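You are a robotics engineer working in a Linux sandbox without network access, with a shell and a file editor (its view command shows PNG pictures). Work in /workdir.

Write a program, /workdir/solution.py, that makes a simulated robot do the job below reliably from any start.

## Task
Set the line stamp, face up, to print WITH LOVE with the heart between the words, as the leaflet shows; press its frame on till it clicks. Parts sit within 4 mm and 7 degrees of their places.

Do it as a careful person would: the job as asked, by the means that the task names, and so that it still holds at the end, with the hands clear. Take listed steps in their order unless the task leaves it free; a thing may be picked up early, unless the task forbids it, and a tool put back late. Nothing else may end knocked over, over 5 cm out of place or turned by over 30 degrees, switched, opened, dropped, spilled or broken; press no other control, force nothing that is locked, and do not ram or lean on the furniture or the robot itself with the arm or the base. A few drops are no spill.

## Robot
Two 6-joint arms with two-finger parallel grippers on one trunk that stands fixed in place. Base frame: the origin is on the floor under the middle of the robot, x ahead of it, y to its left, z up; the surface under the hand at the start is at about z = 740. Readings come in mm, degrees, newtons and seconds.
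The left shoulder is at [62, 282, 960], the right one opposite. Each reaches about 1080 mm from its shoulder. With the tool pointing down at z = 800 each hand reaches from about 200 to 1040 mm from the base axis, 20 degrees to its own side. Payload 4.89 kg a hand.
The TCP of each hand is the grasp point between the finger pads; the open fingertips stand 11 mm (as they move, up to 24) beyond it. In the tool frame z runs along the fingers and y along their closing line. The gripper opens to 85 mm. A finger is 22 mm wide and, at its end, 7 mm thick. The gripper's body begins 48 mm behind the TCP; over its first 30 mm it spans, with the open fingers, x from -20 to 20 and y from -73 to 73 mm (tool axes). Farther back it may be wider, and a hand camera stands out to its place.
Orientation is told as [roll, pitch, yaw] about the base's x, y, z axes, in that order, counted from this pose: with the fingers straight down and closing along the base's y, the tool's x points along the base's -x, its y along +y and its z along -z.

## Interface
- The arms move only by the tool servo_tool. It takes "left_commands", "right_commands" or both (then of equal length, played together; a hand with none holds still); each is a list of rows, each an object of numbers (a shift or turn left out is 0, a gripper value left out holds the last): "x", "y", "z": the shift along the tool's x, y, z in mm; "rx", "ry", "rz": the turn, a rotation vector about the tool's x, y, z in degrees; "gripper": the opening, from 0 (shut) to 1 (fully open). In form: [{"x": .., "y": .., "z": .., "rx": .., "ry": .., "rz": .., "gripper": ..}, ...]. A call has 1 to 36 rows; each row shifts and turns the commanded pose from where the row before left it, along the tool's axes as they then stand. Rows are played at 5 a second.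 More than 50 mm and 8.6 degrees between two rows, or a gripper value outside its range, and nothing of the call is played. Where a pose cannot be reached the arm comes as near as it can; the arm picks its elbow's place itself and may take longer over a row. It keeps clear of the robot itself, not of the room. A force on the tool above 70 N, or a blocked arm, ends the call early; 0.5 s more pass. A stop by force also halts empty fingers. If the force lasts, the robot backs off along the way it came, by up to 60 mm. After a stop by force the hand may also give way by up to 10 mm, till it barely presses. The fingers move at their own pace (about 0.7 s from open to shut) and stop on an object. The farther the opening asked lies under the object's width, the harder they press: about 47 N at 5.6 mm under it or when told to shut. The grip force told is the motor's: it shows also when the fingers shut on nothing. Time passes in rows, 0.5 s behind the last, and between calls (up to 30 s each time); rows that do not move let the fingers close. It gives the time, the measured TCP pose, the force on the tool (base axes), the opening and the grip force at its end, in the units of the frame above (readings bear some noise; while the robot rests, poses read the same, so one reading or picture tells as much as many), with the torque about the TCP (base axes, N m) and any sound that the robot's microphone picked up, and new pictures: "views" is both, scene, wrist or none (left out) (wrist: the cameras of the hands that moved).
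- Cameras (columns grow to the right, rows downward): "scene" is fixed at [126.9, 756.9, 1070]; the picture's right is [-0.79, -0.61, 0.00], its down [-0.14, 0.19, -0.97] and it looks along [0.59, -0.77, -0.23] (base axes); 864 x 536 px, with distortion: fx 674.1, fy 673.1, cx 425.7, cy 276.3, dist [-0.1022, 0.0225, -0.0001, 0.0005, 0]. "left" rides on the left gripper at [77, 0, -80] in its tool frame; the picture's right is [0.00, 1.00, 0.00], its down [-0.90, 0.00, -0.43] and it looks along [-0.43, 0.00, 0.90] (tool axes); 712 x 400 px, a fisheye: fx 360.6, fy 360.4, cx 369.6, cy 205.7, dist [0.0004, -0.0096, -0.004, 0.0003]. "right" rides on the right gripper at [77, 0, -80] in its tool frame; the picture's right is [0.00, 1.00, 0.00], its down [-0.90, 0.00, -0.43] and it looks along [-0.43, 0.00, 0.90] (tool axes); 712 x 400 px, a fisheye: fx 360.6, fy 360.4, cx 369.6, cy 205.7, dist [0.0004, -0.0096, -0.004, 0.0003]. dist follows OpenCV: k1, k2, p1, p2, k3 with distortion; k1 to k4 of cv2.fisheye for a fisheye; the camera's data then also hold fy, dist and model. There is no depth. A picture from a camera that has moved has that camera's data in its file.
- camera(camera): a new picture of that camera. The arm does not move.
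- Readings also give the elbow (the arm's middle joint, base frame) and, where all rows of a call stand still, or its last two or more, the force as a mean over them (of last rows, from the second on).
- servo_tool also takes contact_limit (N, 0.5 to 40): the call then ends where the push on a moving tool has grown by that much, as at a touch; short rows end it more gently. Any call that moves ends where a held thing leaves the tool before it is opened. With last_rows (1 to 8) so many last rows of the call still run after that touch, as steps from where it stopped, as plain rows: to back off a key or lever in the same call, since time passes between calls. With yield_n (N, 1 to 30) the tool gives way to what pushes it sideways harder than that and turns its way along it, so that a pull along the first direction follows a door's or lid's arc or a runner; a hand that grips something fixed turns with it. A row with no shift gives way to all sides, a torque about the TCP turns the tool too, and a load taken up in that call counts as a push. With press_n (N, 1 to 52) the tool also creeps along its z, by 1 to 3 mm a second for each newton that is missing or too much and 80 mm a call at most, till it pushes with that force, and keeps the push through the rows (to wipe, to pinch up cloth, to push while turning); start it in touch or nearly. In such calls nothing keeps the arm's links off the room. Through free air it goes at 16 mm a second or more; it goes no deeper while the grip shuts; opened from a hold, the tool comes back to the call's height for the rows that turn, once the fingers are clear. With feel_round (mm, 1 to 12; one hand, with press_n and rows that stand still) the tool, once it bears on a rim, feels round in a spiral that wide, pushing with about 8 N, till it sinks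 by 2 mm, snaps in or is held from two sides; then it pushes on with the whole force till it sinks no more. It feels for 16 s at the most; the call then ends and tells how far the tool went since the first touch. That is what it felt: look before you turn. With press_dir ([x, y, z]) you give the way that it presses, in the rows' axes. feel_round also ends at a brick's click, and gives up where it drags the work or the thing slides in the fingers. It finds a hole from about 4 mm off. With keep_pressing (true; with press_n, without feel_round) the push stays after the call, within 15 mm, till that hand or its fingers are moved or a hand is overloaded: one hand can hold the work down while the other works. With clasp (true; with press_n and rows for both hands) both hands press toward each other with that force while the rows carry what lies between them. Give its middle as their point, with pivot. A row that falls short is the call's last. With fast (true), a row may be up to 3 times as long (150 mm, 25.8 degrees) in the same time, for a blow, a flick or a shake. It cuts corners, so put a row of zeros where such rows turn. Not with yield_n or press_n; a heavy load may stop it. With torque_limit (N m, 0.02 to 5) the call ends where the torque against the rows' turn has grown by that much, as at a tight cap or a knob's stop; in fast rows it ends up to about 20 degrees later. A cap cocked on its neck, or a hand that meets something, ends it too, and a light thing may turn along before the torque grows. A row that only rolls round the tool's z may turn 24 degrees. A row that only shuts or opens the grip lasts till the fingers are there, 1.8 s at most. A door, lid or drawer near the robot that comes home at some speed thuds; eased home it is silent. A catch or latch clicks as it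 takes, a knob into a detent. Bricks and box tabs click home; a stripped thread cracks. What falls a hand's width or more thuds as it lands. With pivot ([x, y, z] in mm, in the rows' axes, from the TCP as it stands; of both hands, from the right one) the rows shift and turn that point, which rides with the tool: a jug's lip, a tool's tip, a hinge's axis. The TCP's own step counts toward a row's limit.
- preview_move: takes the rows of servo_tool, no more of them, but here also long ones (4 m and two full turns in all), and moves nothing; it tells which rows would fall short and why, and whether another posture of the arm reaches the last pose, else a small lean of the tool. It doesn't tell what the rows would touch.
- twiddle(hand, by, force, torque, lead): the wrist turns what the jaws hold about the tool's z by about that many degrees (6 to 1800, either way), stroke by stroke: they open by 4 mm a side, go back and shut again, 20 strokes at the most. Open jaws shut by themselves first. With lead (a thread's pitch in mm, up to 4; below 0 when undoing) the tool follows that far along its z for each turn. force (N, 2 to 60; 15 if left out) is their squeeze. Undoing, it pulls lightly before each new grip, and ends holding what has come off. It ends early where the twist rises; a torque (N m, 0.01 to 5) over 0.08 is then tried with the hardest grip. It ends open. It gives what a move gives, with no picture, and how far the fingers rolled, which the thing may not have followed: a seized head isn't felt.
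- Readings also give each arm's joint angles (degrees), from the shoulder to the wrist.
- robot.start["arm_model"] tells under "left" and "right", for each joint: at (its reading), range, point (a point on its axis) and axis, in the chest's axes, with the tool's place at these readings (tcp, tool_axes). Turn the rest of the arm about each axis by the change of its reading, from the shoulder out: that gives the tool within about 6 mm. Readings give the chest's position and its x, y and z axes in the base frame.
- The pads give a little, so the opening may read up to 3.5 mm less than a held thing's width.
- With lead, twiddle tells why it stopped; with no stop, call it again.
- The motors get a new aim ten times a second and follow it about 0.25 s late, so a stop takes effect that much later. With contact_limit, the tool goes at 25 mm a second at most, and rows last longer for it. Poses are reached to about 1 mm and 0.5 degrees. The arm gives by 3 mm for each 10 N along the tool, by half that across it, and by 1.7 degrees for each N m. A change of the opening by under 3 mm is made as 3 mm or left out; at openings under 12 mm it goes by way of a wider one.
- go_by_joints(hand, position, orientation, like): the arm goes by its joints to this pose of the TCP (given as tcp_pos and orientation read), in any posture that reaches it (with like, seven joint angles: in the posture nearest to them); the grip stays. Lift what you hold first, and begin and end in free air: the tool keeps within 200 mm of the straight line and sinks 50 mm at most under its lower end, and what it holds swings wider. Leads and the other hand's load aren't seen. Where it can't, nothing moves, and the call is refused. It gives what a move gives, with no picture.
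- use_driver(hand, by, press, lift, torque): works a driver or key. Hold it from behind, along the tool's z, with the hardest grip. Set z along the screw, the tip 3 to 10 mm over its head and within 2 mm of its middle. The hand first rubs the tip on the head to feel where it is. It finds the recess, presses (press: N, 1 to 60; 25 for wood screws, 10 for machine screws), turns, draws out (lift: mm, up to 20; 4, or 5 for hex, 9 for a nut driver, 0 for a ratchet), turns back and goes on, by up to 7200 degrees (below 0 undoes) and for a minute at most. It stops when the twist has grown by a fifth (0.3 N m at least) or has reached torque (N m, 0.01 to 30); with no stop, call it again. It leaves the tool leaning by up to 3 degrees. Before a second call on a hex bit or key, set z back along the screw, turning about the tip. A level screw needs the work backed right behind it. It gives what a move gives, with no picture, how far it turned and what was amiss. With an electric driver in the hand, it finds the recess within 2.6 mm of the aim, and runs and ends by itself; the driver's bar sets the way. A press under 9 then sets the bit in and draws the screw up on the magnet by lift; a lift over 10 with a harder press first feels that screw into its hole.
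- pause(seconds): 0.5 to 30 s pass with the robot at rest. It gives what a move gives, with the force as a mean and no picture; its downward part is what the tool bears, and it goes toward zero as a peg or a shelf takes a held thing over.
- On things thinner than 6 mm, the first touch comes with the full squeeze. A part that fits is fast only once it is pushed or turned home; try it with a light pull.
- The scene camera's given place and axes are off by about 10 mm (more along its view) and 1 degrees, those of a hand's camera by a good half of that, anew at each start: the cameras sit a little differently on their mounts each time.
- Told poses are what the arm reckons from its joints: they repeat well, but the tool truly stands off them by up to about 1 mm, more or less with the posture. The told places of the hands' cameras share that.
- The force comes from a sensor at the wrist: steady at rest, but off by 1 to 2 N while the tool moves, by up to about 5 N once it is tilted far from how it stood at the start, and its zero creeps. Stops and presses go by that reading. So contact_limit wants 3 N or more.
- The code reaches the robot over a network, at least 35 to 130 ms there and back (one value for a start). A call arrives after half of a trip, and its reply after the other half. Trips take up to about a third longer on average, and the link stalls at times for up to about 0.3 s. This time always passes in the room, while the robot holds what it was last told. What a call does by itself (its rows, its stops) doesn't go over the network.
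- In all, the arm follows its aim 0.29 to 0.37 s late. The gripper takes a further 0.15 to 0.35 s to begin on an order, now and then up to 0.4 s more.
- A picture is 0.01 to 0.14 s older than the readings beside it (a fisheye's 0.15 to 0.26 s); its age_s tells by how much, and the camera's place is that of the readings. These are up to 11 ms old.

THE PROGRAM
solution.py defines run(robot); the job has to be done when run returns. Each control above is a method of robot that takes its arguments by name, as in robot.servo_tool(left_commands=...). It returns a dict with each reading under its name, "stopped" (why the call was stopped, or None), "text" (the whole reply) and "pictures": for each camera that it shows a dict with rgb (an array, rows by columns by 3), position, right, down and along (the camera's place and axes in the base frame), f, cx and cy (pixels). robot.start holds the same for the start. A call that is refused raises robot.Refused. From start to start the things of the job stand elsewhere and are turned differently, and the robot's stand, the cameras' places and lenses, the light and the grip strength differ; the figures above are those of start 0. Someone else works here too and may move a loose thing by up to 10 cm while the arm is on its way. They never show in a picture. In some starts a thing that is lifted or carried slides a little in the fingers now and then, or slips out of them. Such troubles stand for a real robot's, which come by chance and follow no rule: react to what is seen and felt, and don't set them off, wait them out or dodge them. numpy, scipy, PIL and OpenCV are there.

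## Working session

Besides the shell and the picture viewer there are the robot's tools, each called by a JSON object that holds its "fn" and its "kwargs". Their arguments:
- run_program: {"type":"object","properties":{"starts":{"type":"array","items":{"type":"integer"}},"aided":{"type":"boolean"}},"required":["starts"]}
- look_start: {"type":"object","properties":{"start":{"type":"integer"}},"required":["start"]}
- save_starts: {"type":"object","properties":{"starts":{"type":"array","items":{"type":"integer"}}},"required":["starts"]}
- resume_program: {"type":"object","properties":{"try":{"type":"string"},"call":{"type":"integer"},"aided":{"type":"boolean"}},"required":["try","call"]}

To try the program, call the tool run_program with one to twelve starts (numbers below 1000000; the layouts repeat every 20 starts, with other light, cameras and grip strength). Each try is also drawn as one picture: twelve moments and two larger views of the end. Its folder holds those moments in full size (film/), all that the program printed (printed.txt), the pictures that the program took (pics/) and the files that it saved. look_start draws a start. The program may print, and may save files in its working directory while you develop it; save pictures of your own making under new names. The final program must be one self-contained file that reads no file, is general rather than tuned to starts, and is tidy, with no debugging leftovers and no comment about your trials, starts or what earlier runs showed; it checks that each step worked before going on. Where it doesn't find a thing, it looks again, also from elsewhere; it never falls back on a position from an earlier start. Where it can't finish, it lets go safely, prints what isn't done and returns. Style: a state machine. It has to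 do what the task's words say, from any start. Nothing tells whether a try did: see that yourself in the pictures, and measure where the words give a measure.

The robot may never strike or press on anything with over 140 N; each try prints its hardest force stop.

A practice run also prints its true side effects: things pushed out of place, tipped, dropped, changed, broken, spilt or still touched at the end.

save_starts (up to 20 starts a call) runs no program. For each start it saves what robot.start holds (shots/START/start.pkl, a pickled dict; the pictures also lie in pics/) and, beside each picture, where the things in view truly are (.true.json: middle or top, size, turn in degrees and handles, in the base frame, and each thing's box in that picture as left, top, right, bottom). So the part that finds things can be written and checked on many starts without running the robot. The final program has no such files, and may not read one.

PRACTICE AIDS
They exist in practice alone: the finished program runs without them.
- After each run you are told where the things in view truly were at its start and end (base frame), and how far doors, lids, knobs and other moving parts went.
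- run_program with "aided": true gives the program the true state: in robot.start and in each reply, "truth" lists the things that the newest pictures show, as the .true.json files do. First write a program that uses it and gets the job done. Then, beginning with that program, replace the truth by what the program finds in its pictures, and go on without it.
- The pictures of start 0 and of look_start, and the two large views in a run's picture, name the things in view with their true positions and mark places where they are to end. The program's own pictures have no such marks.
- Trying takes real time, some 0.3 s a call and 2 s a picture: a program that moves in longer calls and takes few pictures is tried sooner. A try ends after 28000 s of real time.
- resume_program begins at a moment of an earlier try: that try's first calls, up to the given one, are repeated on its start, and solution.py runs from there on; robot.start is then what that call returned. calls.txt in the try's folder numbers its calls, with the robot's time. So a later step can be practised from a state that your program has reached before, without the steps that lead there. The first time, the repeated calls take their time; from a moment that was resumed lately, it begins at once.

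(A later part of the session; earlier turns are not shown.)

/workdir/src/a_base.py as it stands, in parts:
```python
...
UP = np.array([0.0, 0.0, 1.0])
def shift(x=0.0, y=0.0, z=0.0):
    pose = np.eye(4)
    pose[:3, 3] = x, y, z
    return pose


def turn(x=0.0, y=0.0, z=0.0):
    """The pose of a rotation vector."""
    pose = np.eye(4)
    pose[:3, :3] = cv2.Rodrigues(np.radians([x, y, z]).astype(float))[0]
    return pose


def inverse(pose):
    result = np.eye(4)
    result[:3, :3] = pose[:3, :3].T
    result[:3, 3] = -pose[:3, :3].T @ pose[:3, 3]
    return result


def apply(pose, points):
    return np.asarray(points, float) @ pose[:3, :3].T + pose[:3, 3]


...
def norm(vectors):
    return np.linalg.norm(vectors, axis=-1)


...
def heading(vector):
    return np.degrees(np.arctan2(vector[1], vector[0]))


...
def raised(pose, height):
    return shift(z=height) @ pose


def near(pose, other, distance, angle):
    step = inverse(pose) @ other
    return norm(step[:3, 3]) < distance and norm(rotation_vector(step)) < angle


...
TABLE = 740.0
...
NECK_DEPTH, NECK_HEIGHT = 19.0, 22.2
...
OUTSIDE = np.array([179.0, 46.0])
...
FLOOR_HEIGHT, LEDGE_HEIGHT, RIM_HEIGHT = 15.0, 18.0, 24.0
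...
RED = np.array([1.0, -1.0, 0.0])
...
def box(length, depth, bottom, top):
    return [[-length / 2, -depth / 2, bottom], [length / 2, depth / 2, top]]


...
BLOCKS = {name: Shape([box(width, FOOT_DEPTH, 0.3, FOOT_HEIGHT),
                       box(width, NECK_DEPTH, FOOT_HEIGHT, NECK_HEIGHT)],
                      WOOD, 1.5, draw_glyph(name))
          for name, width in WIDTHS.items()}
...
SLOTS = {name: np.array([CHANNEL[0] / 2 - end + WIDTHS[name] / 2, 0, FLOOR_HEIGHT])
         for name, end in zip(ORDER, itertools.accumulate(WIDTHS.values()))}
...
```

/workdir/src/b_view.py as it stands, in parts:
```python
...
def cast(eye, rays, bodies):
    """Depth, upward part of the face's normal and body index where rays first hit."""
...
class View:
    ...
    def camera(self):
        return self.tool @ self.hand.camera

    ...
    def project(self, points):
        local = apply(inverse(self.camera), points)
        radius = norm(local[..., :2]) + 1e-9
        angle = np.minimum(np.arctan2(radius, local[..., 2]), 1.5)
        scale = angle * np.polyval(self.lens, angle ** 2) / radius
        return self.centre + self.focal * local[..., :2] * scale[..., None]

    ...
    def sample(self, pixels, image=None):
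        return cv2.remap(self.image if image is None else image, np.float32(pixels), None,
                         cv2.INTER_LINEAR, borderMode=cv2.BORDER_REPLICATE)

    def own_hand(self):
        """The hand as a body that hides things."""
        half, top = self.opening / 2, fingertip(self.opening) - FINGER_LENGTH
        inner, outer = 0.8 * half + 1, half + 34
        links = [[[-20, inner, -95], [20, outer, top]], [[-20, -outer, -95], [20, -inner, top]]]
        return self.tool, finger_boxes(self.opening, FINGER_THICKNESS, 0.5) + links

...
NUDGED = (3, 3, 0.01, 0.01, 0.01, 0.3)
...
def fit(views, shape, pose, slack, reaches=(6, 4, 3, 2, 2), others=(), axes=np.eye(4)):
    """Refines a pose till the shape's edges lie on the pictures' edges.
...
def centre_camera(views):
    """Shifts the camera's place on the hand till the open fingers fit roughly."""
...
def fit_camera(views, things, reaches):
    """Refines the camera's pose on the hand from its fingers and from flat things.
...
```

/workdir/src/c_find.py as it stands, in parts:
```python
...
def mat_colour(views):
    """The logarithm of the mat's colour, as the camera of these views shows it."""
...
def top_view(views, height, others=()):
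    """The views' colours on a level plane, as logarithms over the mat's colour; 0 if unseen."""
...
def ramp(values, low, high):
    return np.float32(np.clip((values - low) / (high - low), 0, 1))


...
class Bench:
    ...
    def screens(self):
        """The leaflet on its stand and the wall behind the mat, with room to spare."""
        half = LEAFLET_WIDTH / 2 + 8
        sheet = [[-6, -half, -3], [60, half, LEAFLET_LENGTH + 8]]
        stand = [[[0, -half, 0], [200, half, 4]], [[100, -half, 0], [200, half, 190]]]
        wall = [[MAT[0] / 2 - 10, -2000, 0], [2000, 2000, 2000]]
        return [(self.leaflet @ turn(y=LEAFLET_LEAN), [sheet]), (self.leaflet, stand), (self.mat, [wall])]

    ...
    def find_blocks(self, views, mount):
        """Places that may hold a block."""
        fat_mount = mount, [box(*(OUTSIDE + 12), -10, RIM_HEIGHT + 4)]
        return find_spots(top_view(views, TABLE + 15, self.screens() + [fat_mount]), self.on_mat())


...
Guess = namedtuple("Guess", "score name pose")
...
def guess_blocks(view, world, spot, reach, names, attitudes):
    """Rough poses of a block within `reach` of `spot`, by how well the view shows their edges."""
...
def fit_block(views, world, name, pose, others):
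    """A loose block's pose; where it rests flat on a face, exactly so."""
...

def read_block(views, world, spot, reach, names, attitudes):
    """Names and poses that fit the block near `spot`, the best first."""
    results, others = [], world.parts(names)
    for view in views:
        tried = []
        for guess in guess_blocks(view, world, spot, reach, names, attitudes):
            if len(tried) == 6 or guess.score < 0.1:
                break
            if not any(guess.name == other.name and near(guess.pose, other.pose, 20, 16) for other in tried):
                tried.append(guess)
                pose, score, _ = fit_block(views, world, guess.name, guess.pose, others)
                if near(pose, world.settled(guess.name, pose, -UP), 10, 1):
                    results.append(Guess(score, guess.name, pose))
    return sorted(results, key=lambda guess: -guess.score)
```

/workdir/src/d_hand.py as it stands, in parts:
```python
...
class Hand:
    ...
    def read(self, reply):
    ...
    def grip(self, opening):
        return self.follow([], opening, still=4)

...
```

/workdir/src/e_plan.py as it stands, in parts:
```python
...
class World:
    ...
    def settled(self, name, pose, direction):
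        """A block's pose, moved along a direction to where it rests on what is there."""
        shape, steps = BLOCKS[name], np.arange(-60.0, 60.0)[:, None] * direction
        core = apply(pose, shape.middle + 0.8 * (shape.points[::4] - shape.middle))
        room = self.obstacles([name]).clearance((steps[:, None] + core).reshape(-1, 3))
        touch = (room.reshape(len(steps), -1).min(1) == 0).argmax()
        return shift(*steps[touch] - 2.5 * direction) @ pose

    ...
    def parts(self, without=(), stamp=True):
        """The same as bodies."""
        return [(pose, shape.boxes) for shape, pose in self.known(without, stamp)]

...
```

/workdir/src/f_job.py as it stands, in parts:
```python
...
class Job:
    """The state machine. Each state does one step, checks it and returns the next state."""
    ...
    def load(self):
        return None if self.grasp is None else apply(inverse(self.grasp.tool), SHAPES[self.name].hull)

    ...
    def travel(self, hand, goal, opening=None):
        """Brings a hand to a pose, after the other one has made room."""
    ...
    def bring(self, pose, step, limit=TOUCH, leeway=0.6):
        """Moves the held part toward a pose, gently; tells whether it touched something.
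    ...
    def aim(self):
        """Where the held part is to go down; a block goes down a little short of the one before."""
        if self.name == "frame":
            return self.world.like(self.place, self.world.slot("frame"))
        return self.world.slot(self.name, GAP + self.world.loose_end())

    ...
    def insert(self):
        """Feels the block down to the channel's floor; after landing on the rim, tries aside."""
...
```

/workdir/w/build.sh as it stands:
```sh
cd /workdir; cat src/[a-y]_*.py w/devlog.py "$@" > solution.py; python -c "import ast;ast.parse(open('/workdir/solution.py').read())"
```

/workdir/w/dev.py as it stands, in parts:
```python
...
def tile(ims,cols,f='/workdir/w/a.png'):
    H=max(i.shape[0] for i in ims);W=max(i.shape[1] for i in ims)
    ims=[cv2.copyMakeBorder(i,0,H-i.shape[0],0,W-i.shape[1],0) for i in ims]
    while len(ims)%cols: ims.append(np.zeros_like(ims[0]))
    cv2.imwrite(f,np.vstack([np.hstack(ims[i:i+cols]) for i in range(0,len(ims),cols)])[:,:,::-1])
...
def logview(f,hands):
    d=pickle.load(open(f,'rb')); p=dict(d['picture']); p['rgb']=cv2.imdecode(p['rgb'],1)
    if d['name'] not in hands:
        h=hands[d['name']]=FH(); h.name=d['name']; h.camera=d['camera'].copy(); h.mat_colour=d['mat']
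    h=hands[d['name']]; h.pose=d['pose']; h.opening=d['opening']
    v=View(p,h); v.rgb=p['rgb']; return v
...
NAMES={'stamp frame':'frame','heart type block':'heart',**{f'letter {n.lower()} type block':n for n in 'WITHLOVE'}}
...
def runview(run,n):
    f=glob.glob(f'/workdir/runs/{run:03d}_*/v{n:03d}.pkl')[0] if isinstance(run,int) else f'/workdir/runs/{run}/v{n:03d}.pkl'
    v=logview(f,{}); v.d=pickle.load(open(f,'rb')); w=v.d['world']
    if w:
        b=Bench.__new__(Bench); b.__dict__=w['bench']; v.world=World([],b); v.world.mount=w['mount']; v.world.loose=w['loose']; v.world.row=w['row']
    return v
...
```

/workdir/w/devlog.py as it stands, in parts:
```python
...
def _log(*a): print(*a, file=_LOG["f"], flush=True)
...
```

View /workdir/w/a.png

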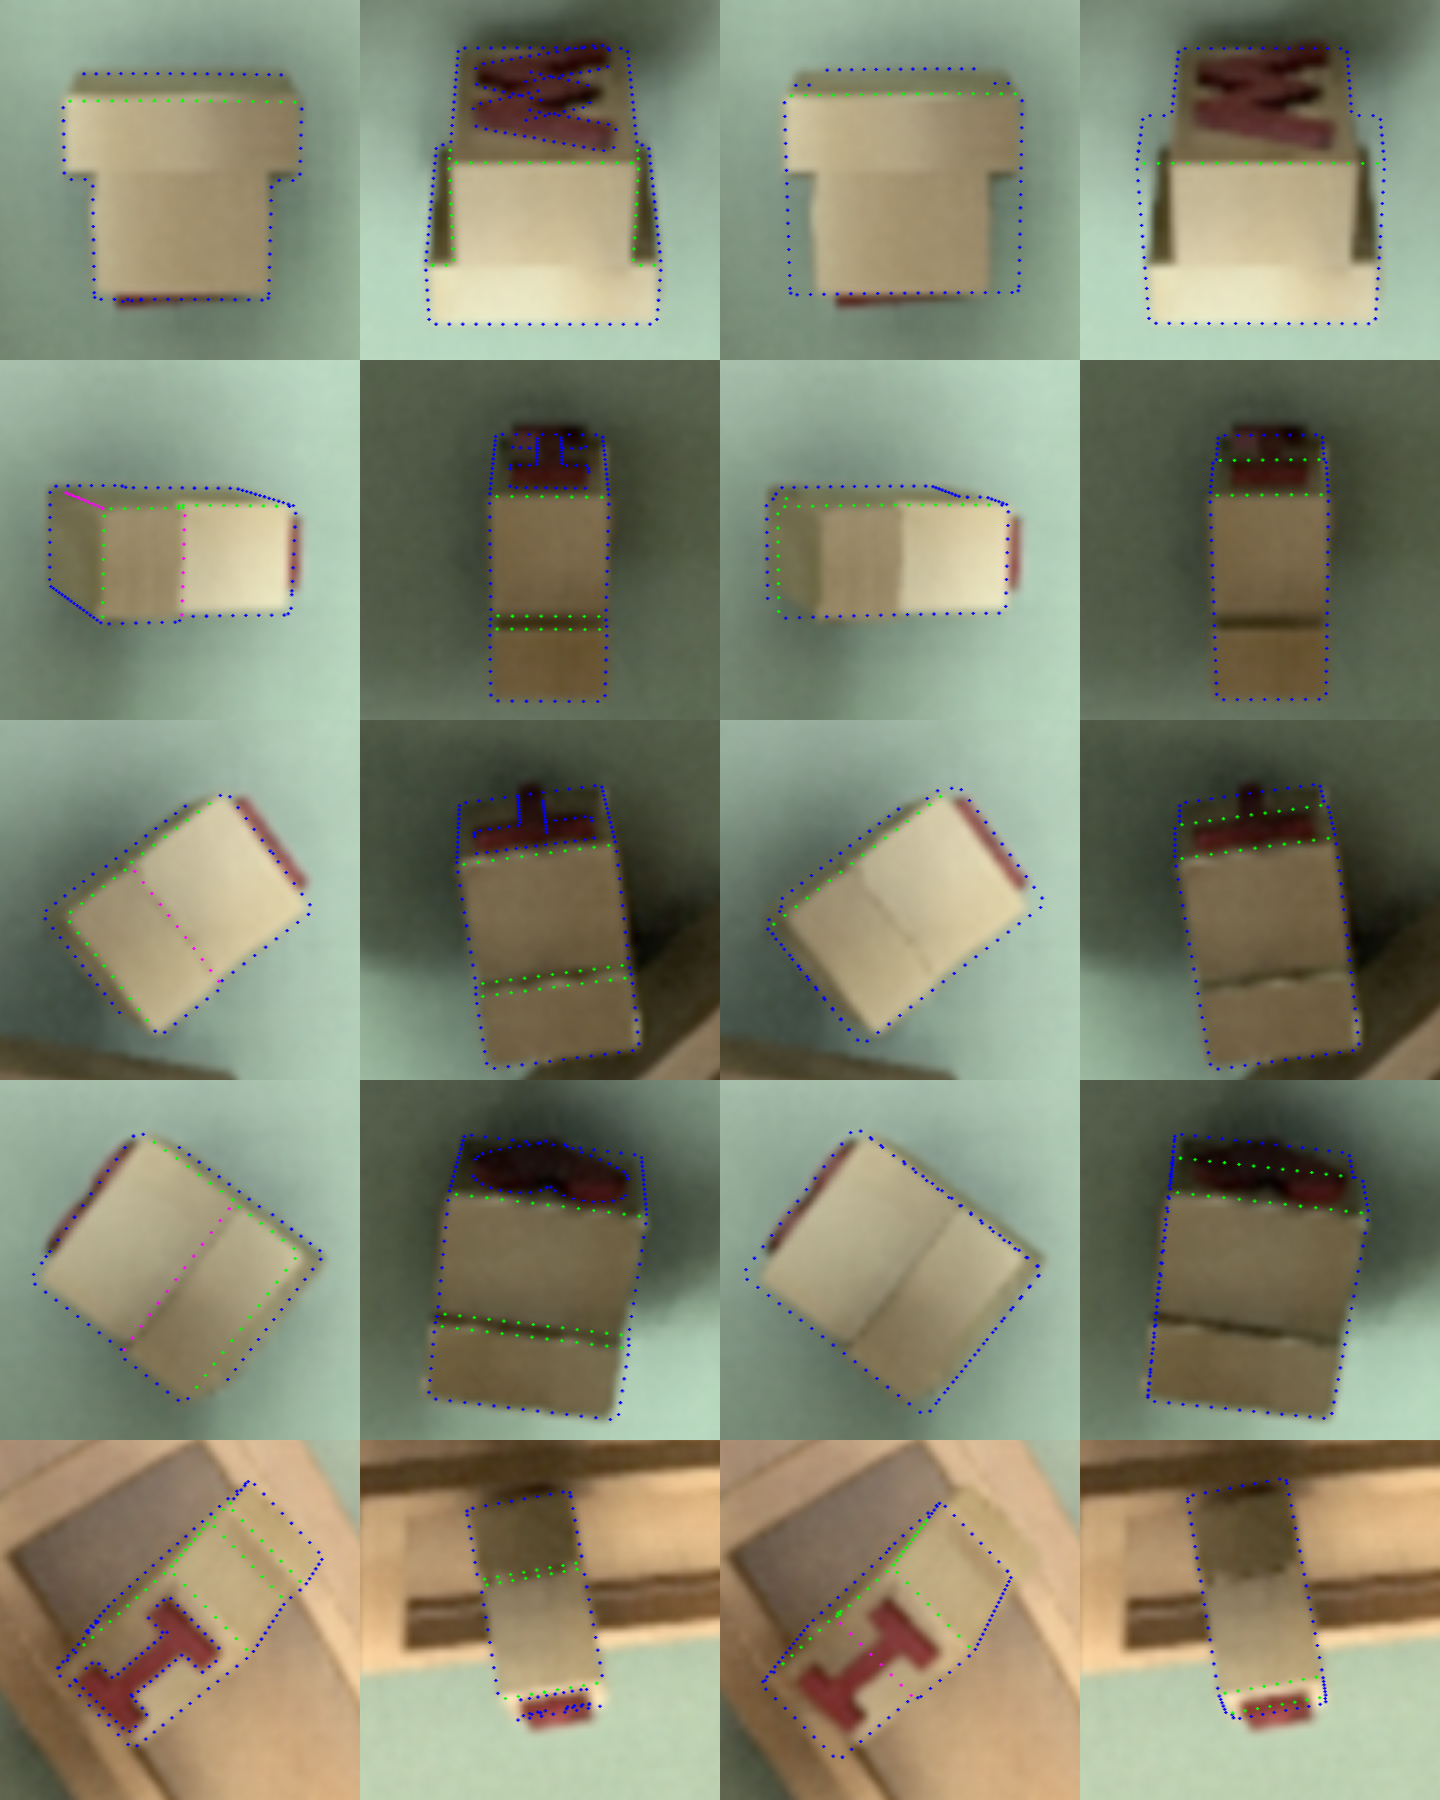

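```bash
cd /workdir; export OMP_NUM_THREADS=1; python - <<'E'
p='src/c_find.py'; s=open(p).read()
a=s.index("def read_block(")
s=s[:a]+'''def stray_red(view, shape, pose, others):
    """The area of red on faces that would be plain wood if a block had this pose."""
    middle = apply(pose, shape.middle)
    pixels_per_mm = view.focal[0] / norm(middle - view.eye)
    pixels = view.project(middle) + pixels_per_mm * (np.indices((41, 41)).reshape(2, -1).T - 20)
    rays = view.rays(pixels)
    depth, _, body = cast(view.eye, rays, [(pose, shape.boxes), view.own_hand(), *others])
    plain = (body == 0) & (apply(inverse(pose), view.eye + rays * depth[:, None])[:, 2] < NECK_HEIGHT - 1)
    colours = np.log(view.sample(pixels[None])[0] + 8) - view.hand.mat_colour
    return ramp(colours @ RED, 0.55, 0.8) @ plain


def read_block(views, world, spot, reach, names, attitudes):
    """Names and poses that fit the block near `spot`, the best first."""
    results, others = [], world.parts(names)
    for view in views:
        tried = []
        for guess in guess_blocks(view, world, spot, reach, names, attitudes):
            if len(tried) == 8 or guess.score < 0.1:
                break
            if any(guess.name == other.name and near(guess.pose, other.pose, 20, 16) for other in tried):
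                continue
            tried.append(guess)
            shape, pose = BLOCKS[guess.name], fit_block(views, world, guess.name, guess.pose, others).pose
            if near(pose, world.settled(guess.name, pose, -UP), 10, 1):
                scores = [fit([each], shape, pose, NUDGED, (2, 2), others).score
                          - stray_red(each, shape, pose, others) / 200 for each in views]
                results.append(Guess(np.mean(scores), guess.name, pose))
    return sorted(results, key=lambda guess: -guess.score)
'''
open(p,'w').write(s)
E
(python w/t26.py 0 > w/o1.txt 2>&1 &) ; python w/t26.py 1; sleep 15; cat w/o1.txt
```

```text
018_start0 18 T ['T'] other OK  0.73 [('T', 0.74, 18), ('T', 0.61, 18), ('T', 0.57, 12)] [-0.7  0.8 -2.3] tilt 18 11.2s
018_start3 18 T ['T', 'V'] other OK  0.70 [('T', 0.72, 20), ('T', 0.59, 20), ('T', 0.59, 20)] [-0.6 -1.   1.5] tilt 20 16.6s
018_start3 64 V ['V'] other OK  0.65 [('V', 0.76, 90), ('V', 0.66, 90), ('V', 0.37, 94)] [ 0.4 -0.3  0.5] tilt 90 12.1s
018_start3 100 E ['E'] other OK  0.84 [('E', 0.72, 90), ('E', 0.7, 90), ('E', 0.7, 90)] [-0.7 -1.1  0.5] tilt 90 12.4s
020_start10 40 H ['H'] other OK  0.81 [('H', 0.74, 90), ('H', 0.74, 90), ('H', 0.74, 90)] [-0.4  0.1 -0. ] tilt 90 13.2s
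020_start12 62 O ['O'] other OK  0.67 [('O', 0.68, 90), ('O', 0.68, 90), ('O', 0.67, 90)] [ 0.1 -0.7  0.5] tilt 90 13.0s
021_start4 30 W ['W'] other OK  0.77 [('W', 0.61, 90), ('W', 0.51, 90), ('W', 0.34, 123)] [0.1 0.2 0. ] tilt 90 13.0s
021_start4 67 I ['I'] mount OK  0.52 [('I', 0.55, 29), ('I', 0.5, 40), ('I', 0.49, 37)] [1.2 0.7 0.9] tilt 26 10.6s
021_start4 99 I ['I'] mount OK  0.46 [('I', 0.43, 25), ('I', 0.42, 25), ('I', 0.42, 25)] [ 0.5 -0.1  0.4] tilt 26 10.7s
021_start4 131 I ['I'] mount OK  0.62 [('I', 0.54, 26), ('I', 0.53, 26), ('I', 0.53, 26)] [-0.1 -0.3 -0.3] tilt 26 10.9s
021_start4 163 I ['I'] mount OK  0.45 [('I', 0.45, 26), ('I', 0.45, 26), ('I', 0.45, 26)] [ 0.6 -0.1  0.3] tilt 26 11.0s
021_start4 194 I ['I'] mount OK  0.45 [('I', 0.53, 25), ('I', 0.53, 25), ('I', 0.49, 24)] [ 0.5 -0.2  0.7] tilt 26 11.3s
021_start4 227 I ['I'] mount OK  0.55 [('I', 0.63, 26), ('I', 0.62, 26), ('I', 0.62, 26)] [0.1 0.3 0. ] tilt 26 11.3s
021_start4 258 I ['I'] mount OK  0.47 [('I', 0.46, 27), ('I', 0.46, 27), ('I', 0.46, 27)] [0.7 0.2 0.3] tilt 26 11.4s
021_start6 53 W ['W'] other OK  0.76 [('W', 0.73, 90), ('W', 0.64, 90), ('W', 0.64, 90)] [ 0.6 -0.1 -0. ] tilt 90 13.6s
021_start6 79 I ['I'] other OK  0.74 [('I', 0.7, 104), ('I', 0.7, 104), ('I', 0.7, 104)] [ 0.6 -0.7  0.6] tilt 104 11.3s
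021_start6 122 H ['H'] other OK  0.65 [('H', 0.68, 90), ('H', 0.68, 90), ('H', 0.68, 90)] [ 0.6 -0.9 -0. ] tilt 90 12.9s
021_start6 150 heart ['heart'] up OK  0.92 [('heart', 0.77, 180), ('heart', 0.77, 180), ('heart', 0.76, 180)] [ 0.1 -1.2 -0.2] tilt 180 12.4s
021_start6 176 L ['L'] other OK  0.78 [('L', 0.69, 90), ('L', 0.62, 90), ('L', 0.61, 90)] [ 0.6 -0.5 -0. ] tilt 90 11.5s
018_start1 18 O ['O'] other OK  0.90 [('O', 0.79, 14), ('O', 0.79, 14), ('O', 0.78, 14)] [-0.2  0.8  1.2] tilt 14 12.9s
018_start3 19 V ['V'] other OK  0.76 [('V', 0.7, 90), ('V', 0.65, 90), ('V', 0.65, 90)] [ 0.5 -0.7  0.5] tilt 90 11.9s
018_start3 96 E ['E'] other OK  0.76 [('E', 0.66, 90), ('E', 0.66, 90), ('E', 0.66, 90)] [-0.  -0.8  0.5] tilt 90 12.8s
020_start10 18 H ['H'] other OK  0.64 [('H', 0.75, 90), ('H', 0.74, 90), ('H', 0.74, 90)] [-0.4 -0.3 -0. ] tilt 90 12.9s
020_start12 58 L ['L'] other OK  0.80 [('L', 0.68, 103), ('L', 0.62, 104), ('L', 0.61, 104)] [ 0.3 -0.5 -0.5] tilt 104 11.8s
020_start13 18 T ['T'] other OK  0.81 [('T', 0.7, 17), ('T', 0.58, 18), ('T', 0.58, 18)] [ 0.8 -0.3  0.5] tilt 18 11.9s
021_start4 51 I ['I'] mount OK  0.56 [('I', 0.45, 26), ('I', 0.45, 26), ('I', 0.29, 40)] [ 0.3  0.2 -0.3] tilt 26 11.2s
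021_start4 83 I ['I'] mount OK  0.61 [('I', 0.55, 26), ('I', 0.54, 26), ('I', 0.54, 26)] [-0.1 -0.2 -0.2] tilt 26 10.8s
021_start4 115 I ['I'] mount BAD 0.55 [('I', 0.51, 21), ('I', 0.51, 21), ('I', 0.46, 13)] [ 0.9 -0.9 -0.2] tilt 26 11.2s
021_start4 146 I ['I'] mount OK  0.51 [('I', 0.5, 26), ('I', 0.49, 26), ('I', 0.49, 26)] [ 0.2 -0.1 -0.6] tilt 26 10.8s
021_start4 178 I ['I'] mount OK  0.60 [('I', 0.53, 26), ('I', 0.53, 26), ('I', 0.53, 26)] [ 0.1  0.  -0. ] tilt 26 11.5s
021_start4 211 I ['I'] mount OK  0.49 [('I', 0.42, 25), ('I', 0.42, 25), ('I', 0.41, 25)] [ 1.  -0.  -0.4] tilt 26 11.2s
021_start4 242 I ['I'] mount OK  0.61 [('I', 0.55, 25), ('I', 0.55, 26), ('I', 0.55, 26)] [-0.1 -0.1 -0.4] tilt 26 11.2s
021_start6 49 W ['W'] up OK  0.92 [('W', 0.79, 180), ('W', 0.79, 180), ('W', 0.79, 180)] [-0.2 -0.4 -0.2] tilt 180 13.6s
021_start6 75 I ['I'] other OK  0.78 [('I', 0.67, 104), ('I', 0.66, 104), ('I', 0.66, 104)] [ 0.3 -0.5  0.6] tilt 104 11.3s
021_start6 101 T ['T'] other OK  0.69 [('T', 0.65, 104), ('T', 0.63, 104), ('T', 0.56, 116)] [ 0.5 -0.4  0.6] tilt 104 11.6s
021_start6 144 heart ['heart'] other OK  0.72 [('heart', 0.65, 104), ('heart', 0.61, 104), ('heart', 0.61, 104)] [-0.2 -0.7  0.6] tilt 104 11.9s
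021_start6 154 heart ['heart'] other OK  0.84 [('heart', 0.8, 90), ('heart', 0.68, 90), ('heart', 0.68, 90)] [-1.  -0.5 -1.3] tilt 90 11.9s
```

```bash
cd /workdir; export OMP_NUM_THREADS=1; grep -E "^[A-Z]|read|view" runs/020_start8/log.txt | sed -n 9,52p | cut -c1-170; grep -E "^[A-Z]|read|view" runs/021_start6/log.txt | sed -n 62,100p | cut -c1-170
```

```text
   view 8 right
IDENTIFY None t=34 cpu=18
   view 9 right
   read [('heart', 0.62, 0), ('heart', 0.41, 0), ('heart', 0.37, 8), ('heart', 0.36, 8), ('V', 0.34, 0)] [841.6 108.8 739.7  87.4   0. ]
IDENTIFY None t=58 cpu=18
   view 10 right
   read [] 
IDENTIFY None t=67 cpu=19
   view 11 right
   read [('L', 0.73, 0), ('L', 0.52, 0), ('E', 0.51, 0), ('E', 0.48, 1), ('T', 0.46, 0)] [ 610.1  168.   745.7 -143.6    0. ]
IDENTIFY None t=69 cpu=19
   view 12 right
   read [('E', 0.84, 0), ('E', 0.73, 0), ('L', 0.71, 0), ('T', 0.61, 0), ('T', 0.6, 0)] [655.  160.2 745.7 116.5   0. ]
IDENTIFY None t=72 cpu=20
   view 13 right
   read [('O', 0.73, 0), ('O', 0.73, 0), ('E', 0.43, 8), ('V', 0.38, 0), ('H', 0.33, 0)] [675.4 -56.1 739.7 167.9   0. ]
IDENTIFY None t=76 cpu=21
   view 14 right
   read [('T', 0.74, 0), ('T', 0.62, 0), ('L', 0.5, 0), ('I', 0.48, 0), ('I', 0.48, 0)] [ 539.2 -251.3  739.7  164.1    0. ]
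IDENTIFY None t=80 cpu=21
   view 15 right
   read [('H', 0.8, 0), ('H', 0.8, 0), ('E', 0.52, 0), ('E', 0.46, 0), ('V', 0.44, 0)] [444.6 215.7 739.7  11.6   0. ]
IDENTIFY None t=84 cpu=22
   view 16 right
   read [('V', 0.74, 0), ('T', 0.37, 0), ('E', 0.37, 0), ('T', 0.36, 0), ('L', 0.33, 0)] [602.1 315.8 739.7 140.5   0. ]
IDENTIFY None t=88 cpu=23
   view 17 right
   read [('I', 0.69, 0), ('I', 0.68, 0), ('T', 0.58, 4), ('T', 0.57, 4), ('L', 0.46, 8)] [503.1 -57.9 739.7 -30.    0. ]
IDENTIFY None t=93 cpu=23
PUZZLE None t=93 cpu=23
   read [] 
PUZZLE None t=93 cpu=24
IDENTIFY None t=93 cpu=24
IDENTIFY None t=93 cpu=24
   view 18 right
   read [('V', 0.18, 0), ('V', 0.18, 0), ('O', 0.16, 0), ('O', 0.16, 0), ('W', 0.16, 0)] [ 600.1 -101.1  763.7  -72.8    0. ]
IDENTIFY None t=96 cpu=25
PUZZLE None t=96 cpu=25
   read [('W', 0.38, 105), ('W', 0.38, 105), ('W', 0.37, 180), ('W', 0.37, 180), ('W', 0.35, 180)] [ 581.4 -100.1  770.6 -163.5  104.8]
   view 19 right
   read [('W', 0.26, 155), ('W', 0.26, 155), ('W', 0.22, 100), ('W', 0.17, 104), ('W', 0.17, 104)] [ 584.4 -109.8  780.1   17.   154.6]
PUZZLE None t=104 cpu=29
IDENTIFY None t=104 cpu=29
   view 20 right
   view 27 right
   view 28 right
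IDENTIFY W t=158 cpu=42
   view 29 right
   read [] 
IDENTIFY W t=174 cpu=43
PUZZLE W t=174 cpu=43
   read [] 
PUZZLE W t=174 cpu=43
IDENTIFY W t=174 cpu=43
IDENTIFY W t=174 cpu=43
   view 30 left
   read [] 
IDENTIFY W t=184 cpu=44
PUZZLE W t=184 cpu=44
   read [] 
PUZZLE W t=184 cpu=44
IDENTIFY W t=184 cpu=44
IDENTIFY W t=184 cpu=44
   view 31 left
   read [] 
IDENTIFY W t=188 cpu=44
PUZZLE W t=188 cpu=44
   read [] 
PUZZLE W t=188 cpu=45
IDENTIFY W t=188 cpu=45
   view 32 left
   read [('V', 0.35, 4), ('V', 0.34, 4), ('O', 0.33, 4), ('W', 0.18, 0), ('W', 0.18, 0)] [532.   17.7 763.8 169.5   4.2]
IDENTIFY W t=195 cpu=46
PUZZLE W t=195 cpu=46
   read [('W', 0.6, 177), ('W', 0.6, 100), ('W', 0.6, 177), ('W', 0.56, 100), ('W', 0.42, 180)] [532.9  15.5 786.9 -10.5 177.1]
   view 33 left
   read [('W', 0.22, 180), ('W', 0.22, 180), ('W', 0.21, 180), ('W', 0.21, 180), ('W', 0.2, 105)] [530.9   1.8 778.8  -9.9 180. ]
PUZZLE W t=204 cpu=49
IDENTIFY W t=204 cpu=49
   view 34 left
   read [] 
IDENTIFY W t=214 cpu=49
PUZZLE W t=214 cpu=49
```

```bash
cd /workdir; export OMP_NUM_THREADS=1; cat > w/t28.py <<'E'
import sys; sys.path.insert(0,'/workdir/w')
from dev import *
ims=[]
for r,ns,nw in [('020_start8',range(1,9),9),('021_start6',range(21,29),29)]:
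    V=runview(r,nw); w=V.world; H={}
    vs=[logview(f'/workdir/runs/{r}/v{n:03d}.pkl',H) for n in ns]
    for f in sorted(glob.glob(f'/workdir/runs/{r}/v*.pkl'))[nw-1:]:
        d=pickle.load(open(f,'rb')); H[d['name']].camera=d['camera']; H[d['name']].mat_colour=d['mat']
    for h in H.values():
        if h.mat_colour is None: own=[v for v in vs if v.hand is h]; centre_camera(own); fit_camera(own,[],(4,3,2,2)); h.mat_colour=mat_colour(own)
    sp=w.bench.find_blocks(vs,w.mount); print(r,sp.round().tolist()); print({NAMES[k]:t['centre'] for k,t in V.d['truth'].items() if k in NAMES})
    fat=w.mount,[box(*(OUTSIDE+12),-10,RIM_HEIGHT+4)]
    col=top_view(vs,TABLE+15,w.bench.screens()+[fat]); im=np.uint8(np.clip(np.exp(col+H['left'].mat_colour)-8,0,255))
    im=cv2.resize(im,None,fx=2,fy=2)
    for p in sp: cv2.circle(im,(int((p[0]-350)/2.5*2),int((p[1]+680)/2.5*2)),16,(255,0,0),1)
    ims.append(im)
tile(ims,2)
E
python w/t28.py
```

```text
020_start8 [[842.0, 108.0, 755.0], [648.0, 102.0, 755.0], [610.0, 168.0, 755.0], [655.0, 160.0, 755.0], [675.0, -58.0, 755.0], [540.0, -252.0, 755.0], [445.0, 215.0, 755.0], [602.0, 315.0, 755.0], [502.0, -60.0, 755.0], [952.0, 75.0, 755.0]]
{'W': [647.0, 103.0, 758.0], 'I': [503.0, -58.0, 752.0], 'T': [539.0, -251.0, 752.0], 'H': [445.0, 216.0, 752.0], 'heart': [842.0, 109.0, 752.0], 'L': [610.0, 168.0, 758.0], 'O': [675.0, -56.0, 752.0], 'V': [602.0, 316.0, 752.0], 'E': [655.0, 160.0, 758.0], 'frame': [639.0, -437.0, 757.0]}
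021_start6 [[878.0, 410.0, 755.0], [602.0, 392.0, 755.0], [595.0, 280.0, 755.0], [752.0, 485.0, 755.0], [488.0, 495.0, 755.0], [660.0, 132.0, 755.0], [600.0, 490.0, 755.0], [532.0, 70.0, 755.0], [580.0, -70.0, 755.0], [958.0, 228.0, 755.0], [928.0, 228.0, 755.0], [952.0, -250.0, 755.0], [898.0, 220.0, 755.0]]
{'W': [522.0, -49.0, 752.0], 'I': [534.0, 71.0, 752.0], 'T': [662.0, 133.0, 752.0], 'H': [756.0, 484.0, 752.0], 'heart': [877.0, 412.0, 752.0], 'L': [595.0, 279.0, 758.0], 'O': [489.0, 496.0, 752.0], 'V': [601.0, 490.0, 752.0], 'E': [604.0, 392.0, 758.0], 'frame': [549.0, -219.0, 757.0]}
```

```bash
cd /workdir; cat > w/drop.py <<'E'


# ---- dev only: lets each block fall once onto the mount
_carry = Job.carry
_dropped = set()
def _dropping_carry(self):
    if self.name in _dropped or self.name == "frame":
        return _carry(self)
    _dropped.add(self.name)
    rng = np.random.default_rng(int(abs(self.world.bench.mat[0, 3] * 7 + self.hands[0].camera[0, 3] * 1000)) + len(_dropped))
    local = np.array([rng.uniform(-80, 80), rng.uniform(-12, 12), 0])
    if rng.uniform() < 0.3:
        local = SLOTS[self.name] * [1, 0, 0] + [-3 + rng.uniform(-2, 2), rng.uniform(-3, 3), 0]
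    over_row = local[0] > SLOTS[self.name][0] - 8 and self.world.row and abs(local[0] - SLOTS[self.name][0] + 3) > 2
    pose = shift(*apply(self.world.mount, local)) @ shift(z=48) @ turn(z=heading(self.aim()[:3, 0]) + rng.uniform(-20, 20) * (rng.uniform() < 0.6))
    self.travel(self.hand, pose @ self.grasp.tool)
    self.bring(raised(pose, -5 if over_row else -18), 3)
    _log("   DROP", self.name, local)
    self.hand.grip(30)
    self.hand.squeeze = 0
    raise Setback
Job.carry = _dropping_carry
_count = Job.count
Job.count = lambda self, what, limit: _count(self, what, 30 if what == "finding all parts" and self.tries[what] < 3 + 2 * len(_dropped) else self.tries[what] if what == "finding all parts" else limit)
E
sh w/build.sh w/drop.py
```

```text
(no output)
```

{"fn": "run_program", "kwargs": {"starts": [4,6], "aided": true}}

```text
start 4: the program ran to its end; ended at 1472 s after 844 calls; force stops 0; side effects: none; picture: runs/022_start4/film.png
truly, at the start (base frame, mm): stamp mount middle [702.0, 107.0, 752.0], turned 32.0 degrees; letter w type block middle [695.0, 298.0, 758.0], turned -8.0 degrees; letter i type block middle [723.0, 212.0, 752.0], turned -179.0 degrees; letter t type block middle [800.0, 348.0, 758.0], turned -92.0 degrees; letter h type block middle [558.0, 450.0, 752.0], turned -124.0 degrees; heart type block middle [597.0, 492.0, 752.0], turned 102.0 degrees; letter l type block middle [743.0, 318.0, 758.0], turned 77.0 degrees; letter o type block middle [827.0, 401.0, 758.0], turned -127.0 degrees; letter v type block middle [573.0, 275.0, 752.0], turned -92.0 degrees; letter e type block middle [665.0, 369.0, 758.0], turned -14.0 degrees; stamp frame middle [668.0, -230.0, 757.0], turned -108.0 degrees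; frame rest middle [668.0, -230.0, 746.0], turned -108.0 degrees; type board middle [722.0, 369.0, 743.0], turned -82.0 degrees; line stamp leaflet middle [924.0, -3.0, 873.0], turned -87.0 degrees
truly, at the end (base frame, mm): stamp mount middle [714.0, 112.0, 752.0], turned 31.0 degrees; letter w type block middle [771.0, 146.0, 767.0], turned 31.0 degrees; letter i type block middle [756.0, 138.0, 767.0], turned 31.0 degrees; letter t type block middle [744.0, 130.0, 767.0], turned 31.0 degrees; letter h type block middle [729.0, 122.0, 767.0], turned -149.0 degrees; heart type block middle [713.0, 112.0, 767.0], turned 31.0 degrees; letter l type block middle [698.0, 103.0, 767.0], turned 31.0 degrees; letter o type block middle [684.0, 95.0, 767.0], turned -149.0 degrees; letter v type block middle [669.0, 85.0, 767.0], turned 31.0 degrees; letter e type block middle [655.0, 77.0, 767.0], turned 31.0 degrees; stamp frame middle [714.0, 112.0, 763.0], turned -149.0 degrees; front panel middle [633.0, -658.0, 779.0], turned 90.0 degrees; end wall middle [725.0, -627.0, 783.0], turned -90.0 degrees; pen divider middle [725.0, -671.0, 779.0], turned -90.0 degrees; panel rack middle [688.0, -737.0, 746.0], turned -90.0 degrees
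The stamp is set and its frame has clicked on.

start 6: the program ran to its end; ended at 1224 s after 691 calls; force stops 0; side effects: none; picture: runs/022_start6/film.png
truly, at the start (base frame, mm): stamp mount middle [612.0, -4.0, 752.0], turned 170.0 degrees; letter w type block middle [644.0, 279.0, 758.0], turned -62.0 degrees; letter i type block middle [534.0, 71.0, 752.0], turned 155.0 degrees; letter t type block middle [662.0, 133.0, 752.0], turned 33.0 degrees; letter h type block middle [756.0, 484.0, 752.0], turned 164.0 degrees; heart type block middle [877.0, 412.0, 752.0], turned -136.0 degrees; letter l type block middle [595.0, 279.0, 758.0], turned 90.0 degrees; letter o type block middle [489.0, 496.0, 752.0], turned 147.0 degrees; letter v type block middle [601.0, 490.0, 752.0], turned -94.0 degrees; letter e type block middle [604.0, 392.0, 758.0], turned 165.0 degrees; stamp frame middle [549.0, -219.0, 757.0], turned -89.0 degrees; frame rest middle [549.0, -219.0, 746.0], turned -89.0 degrees; line stamp leaflet middle [842.0, -14.0, 873.0], turned -92.0 degrees; type board middle [595.0, 347.0, 743.0], turned -90.0 degrees
truly, at the end (base frame, mm): stamp mount middle [622.0, -6.0, 752.0], turned 170.0 degrees; letter w type block middle [687.0, -17.0, 767.0], turned -10.0 degrees; letter i type block middle [670.0, -14.0, 767.0], turned 170.0 degrees; letter t type block middle [657.0, -12.0, 767.0], turned -10.0 degrees; letter h type block middle [640.0, -9.0, 767.0], turned 170.0 degrees; heart type block middle [621.0, -5.0, 767.0], turned -10.0 degrees; letter l type block middle [604.0, -2.0, 767.0], turned -10.0 degrees; letter o type block middle [588.0, 0.0, 767.0], turned 170.0 degrees; letter v type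 block middle [570.0, 4.0, 767.0], turned -10.0 degrees; letter e type block middle [554.0, 7.0, 767.0], turned -10.0 degrees; stamp frame middle [622.0, -6.0, 763.0], turned -10.0 degrees; front panel middle [533.0, -658.0, 779.0], turned 90.0 degrees; end wall middle [625.0, -627.0, 783.0], turned -90.0 degrees; panel rack middle [588.0, -737.0, 746.0], turned -90.0 degrees; type board middle [595.0, 347.0, 743.0], turned -90.0 degrees
The stamp is set and its frame has clicked on.
```

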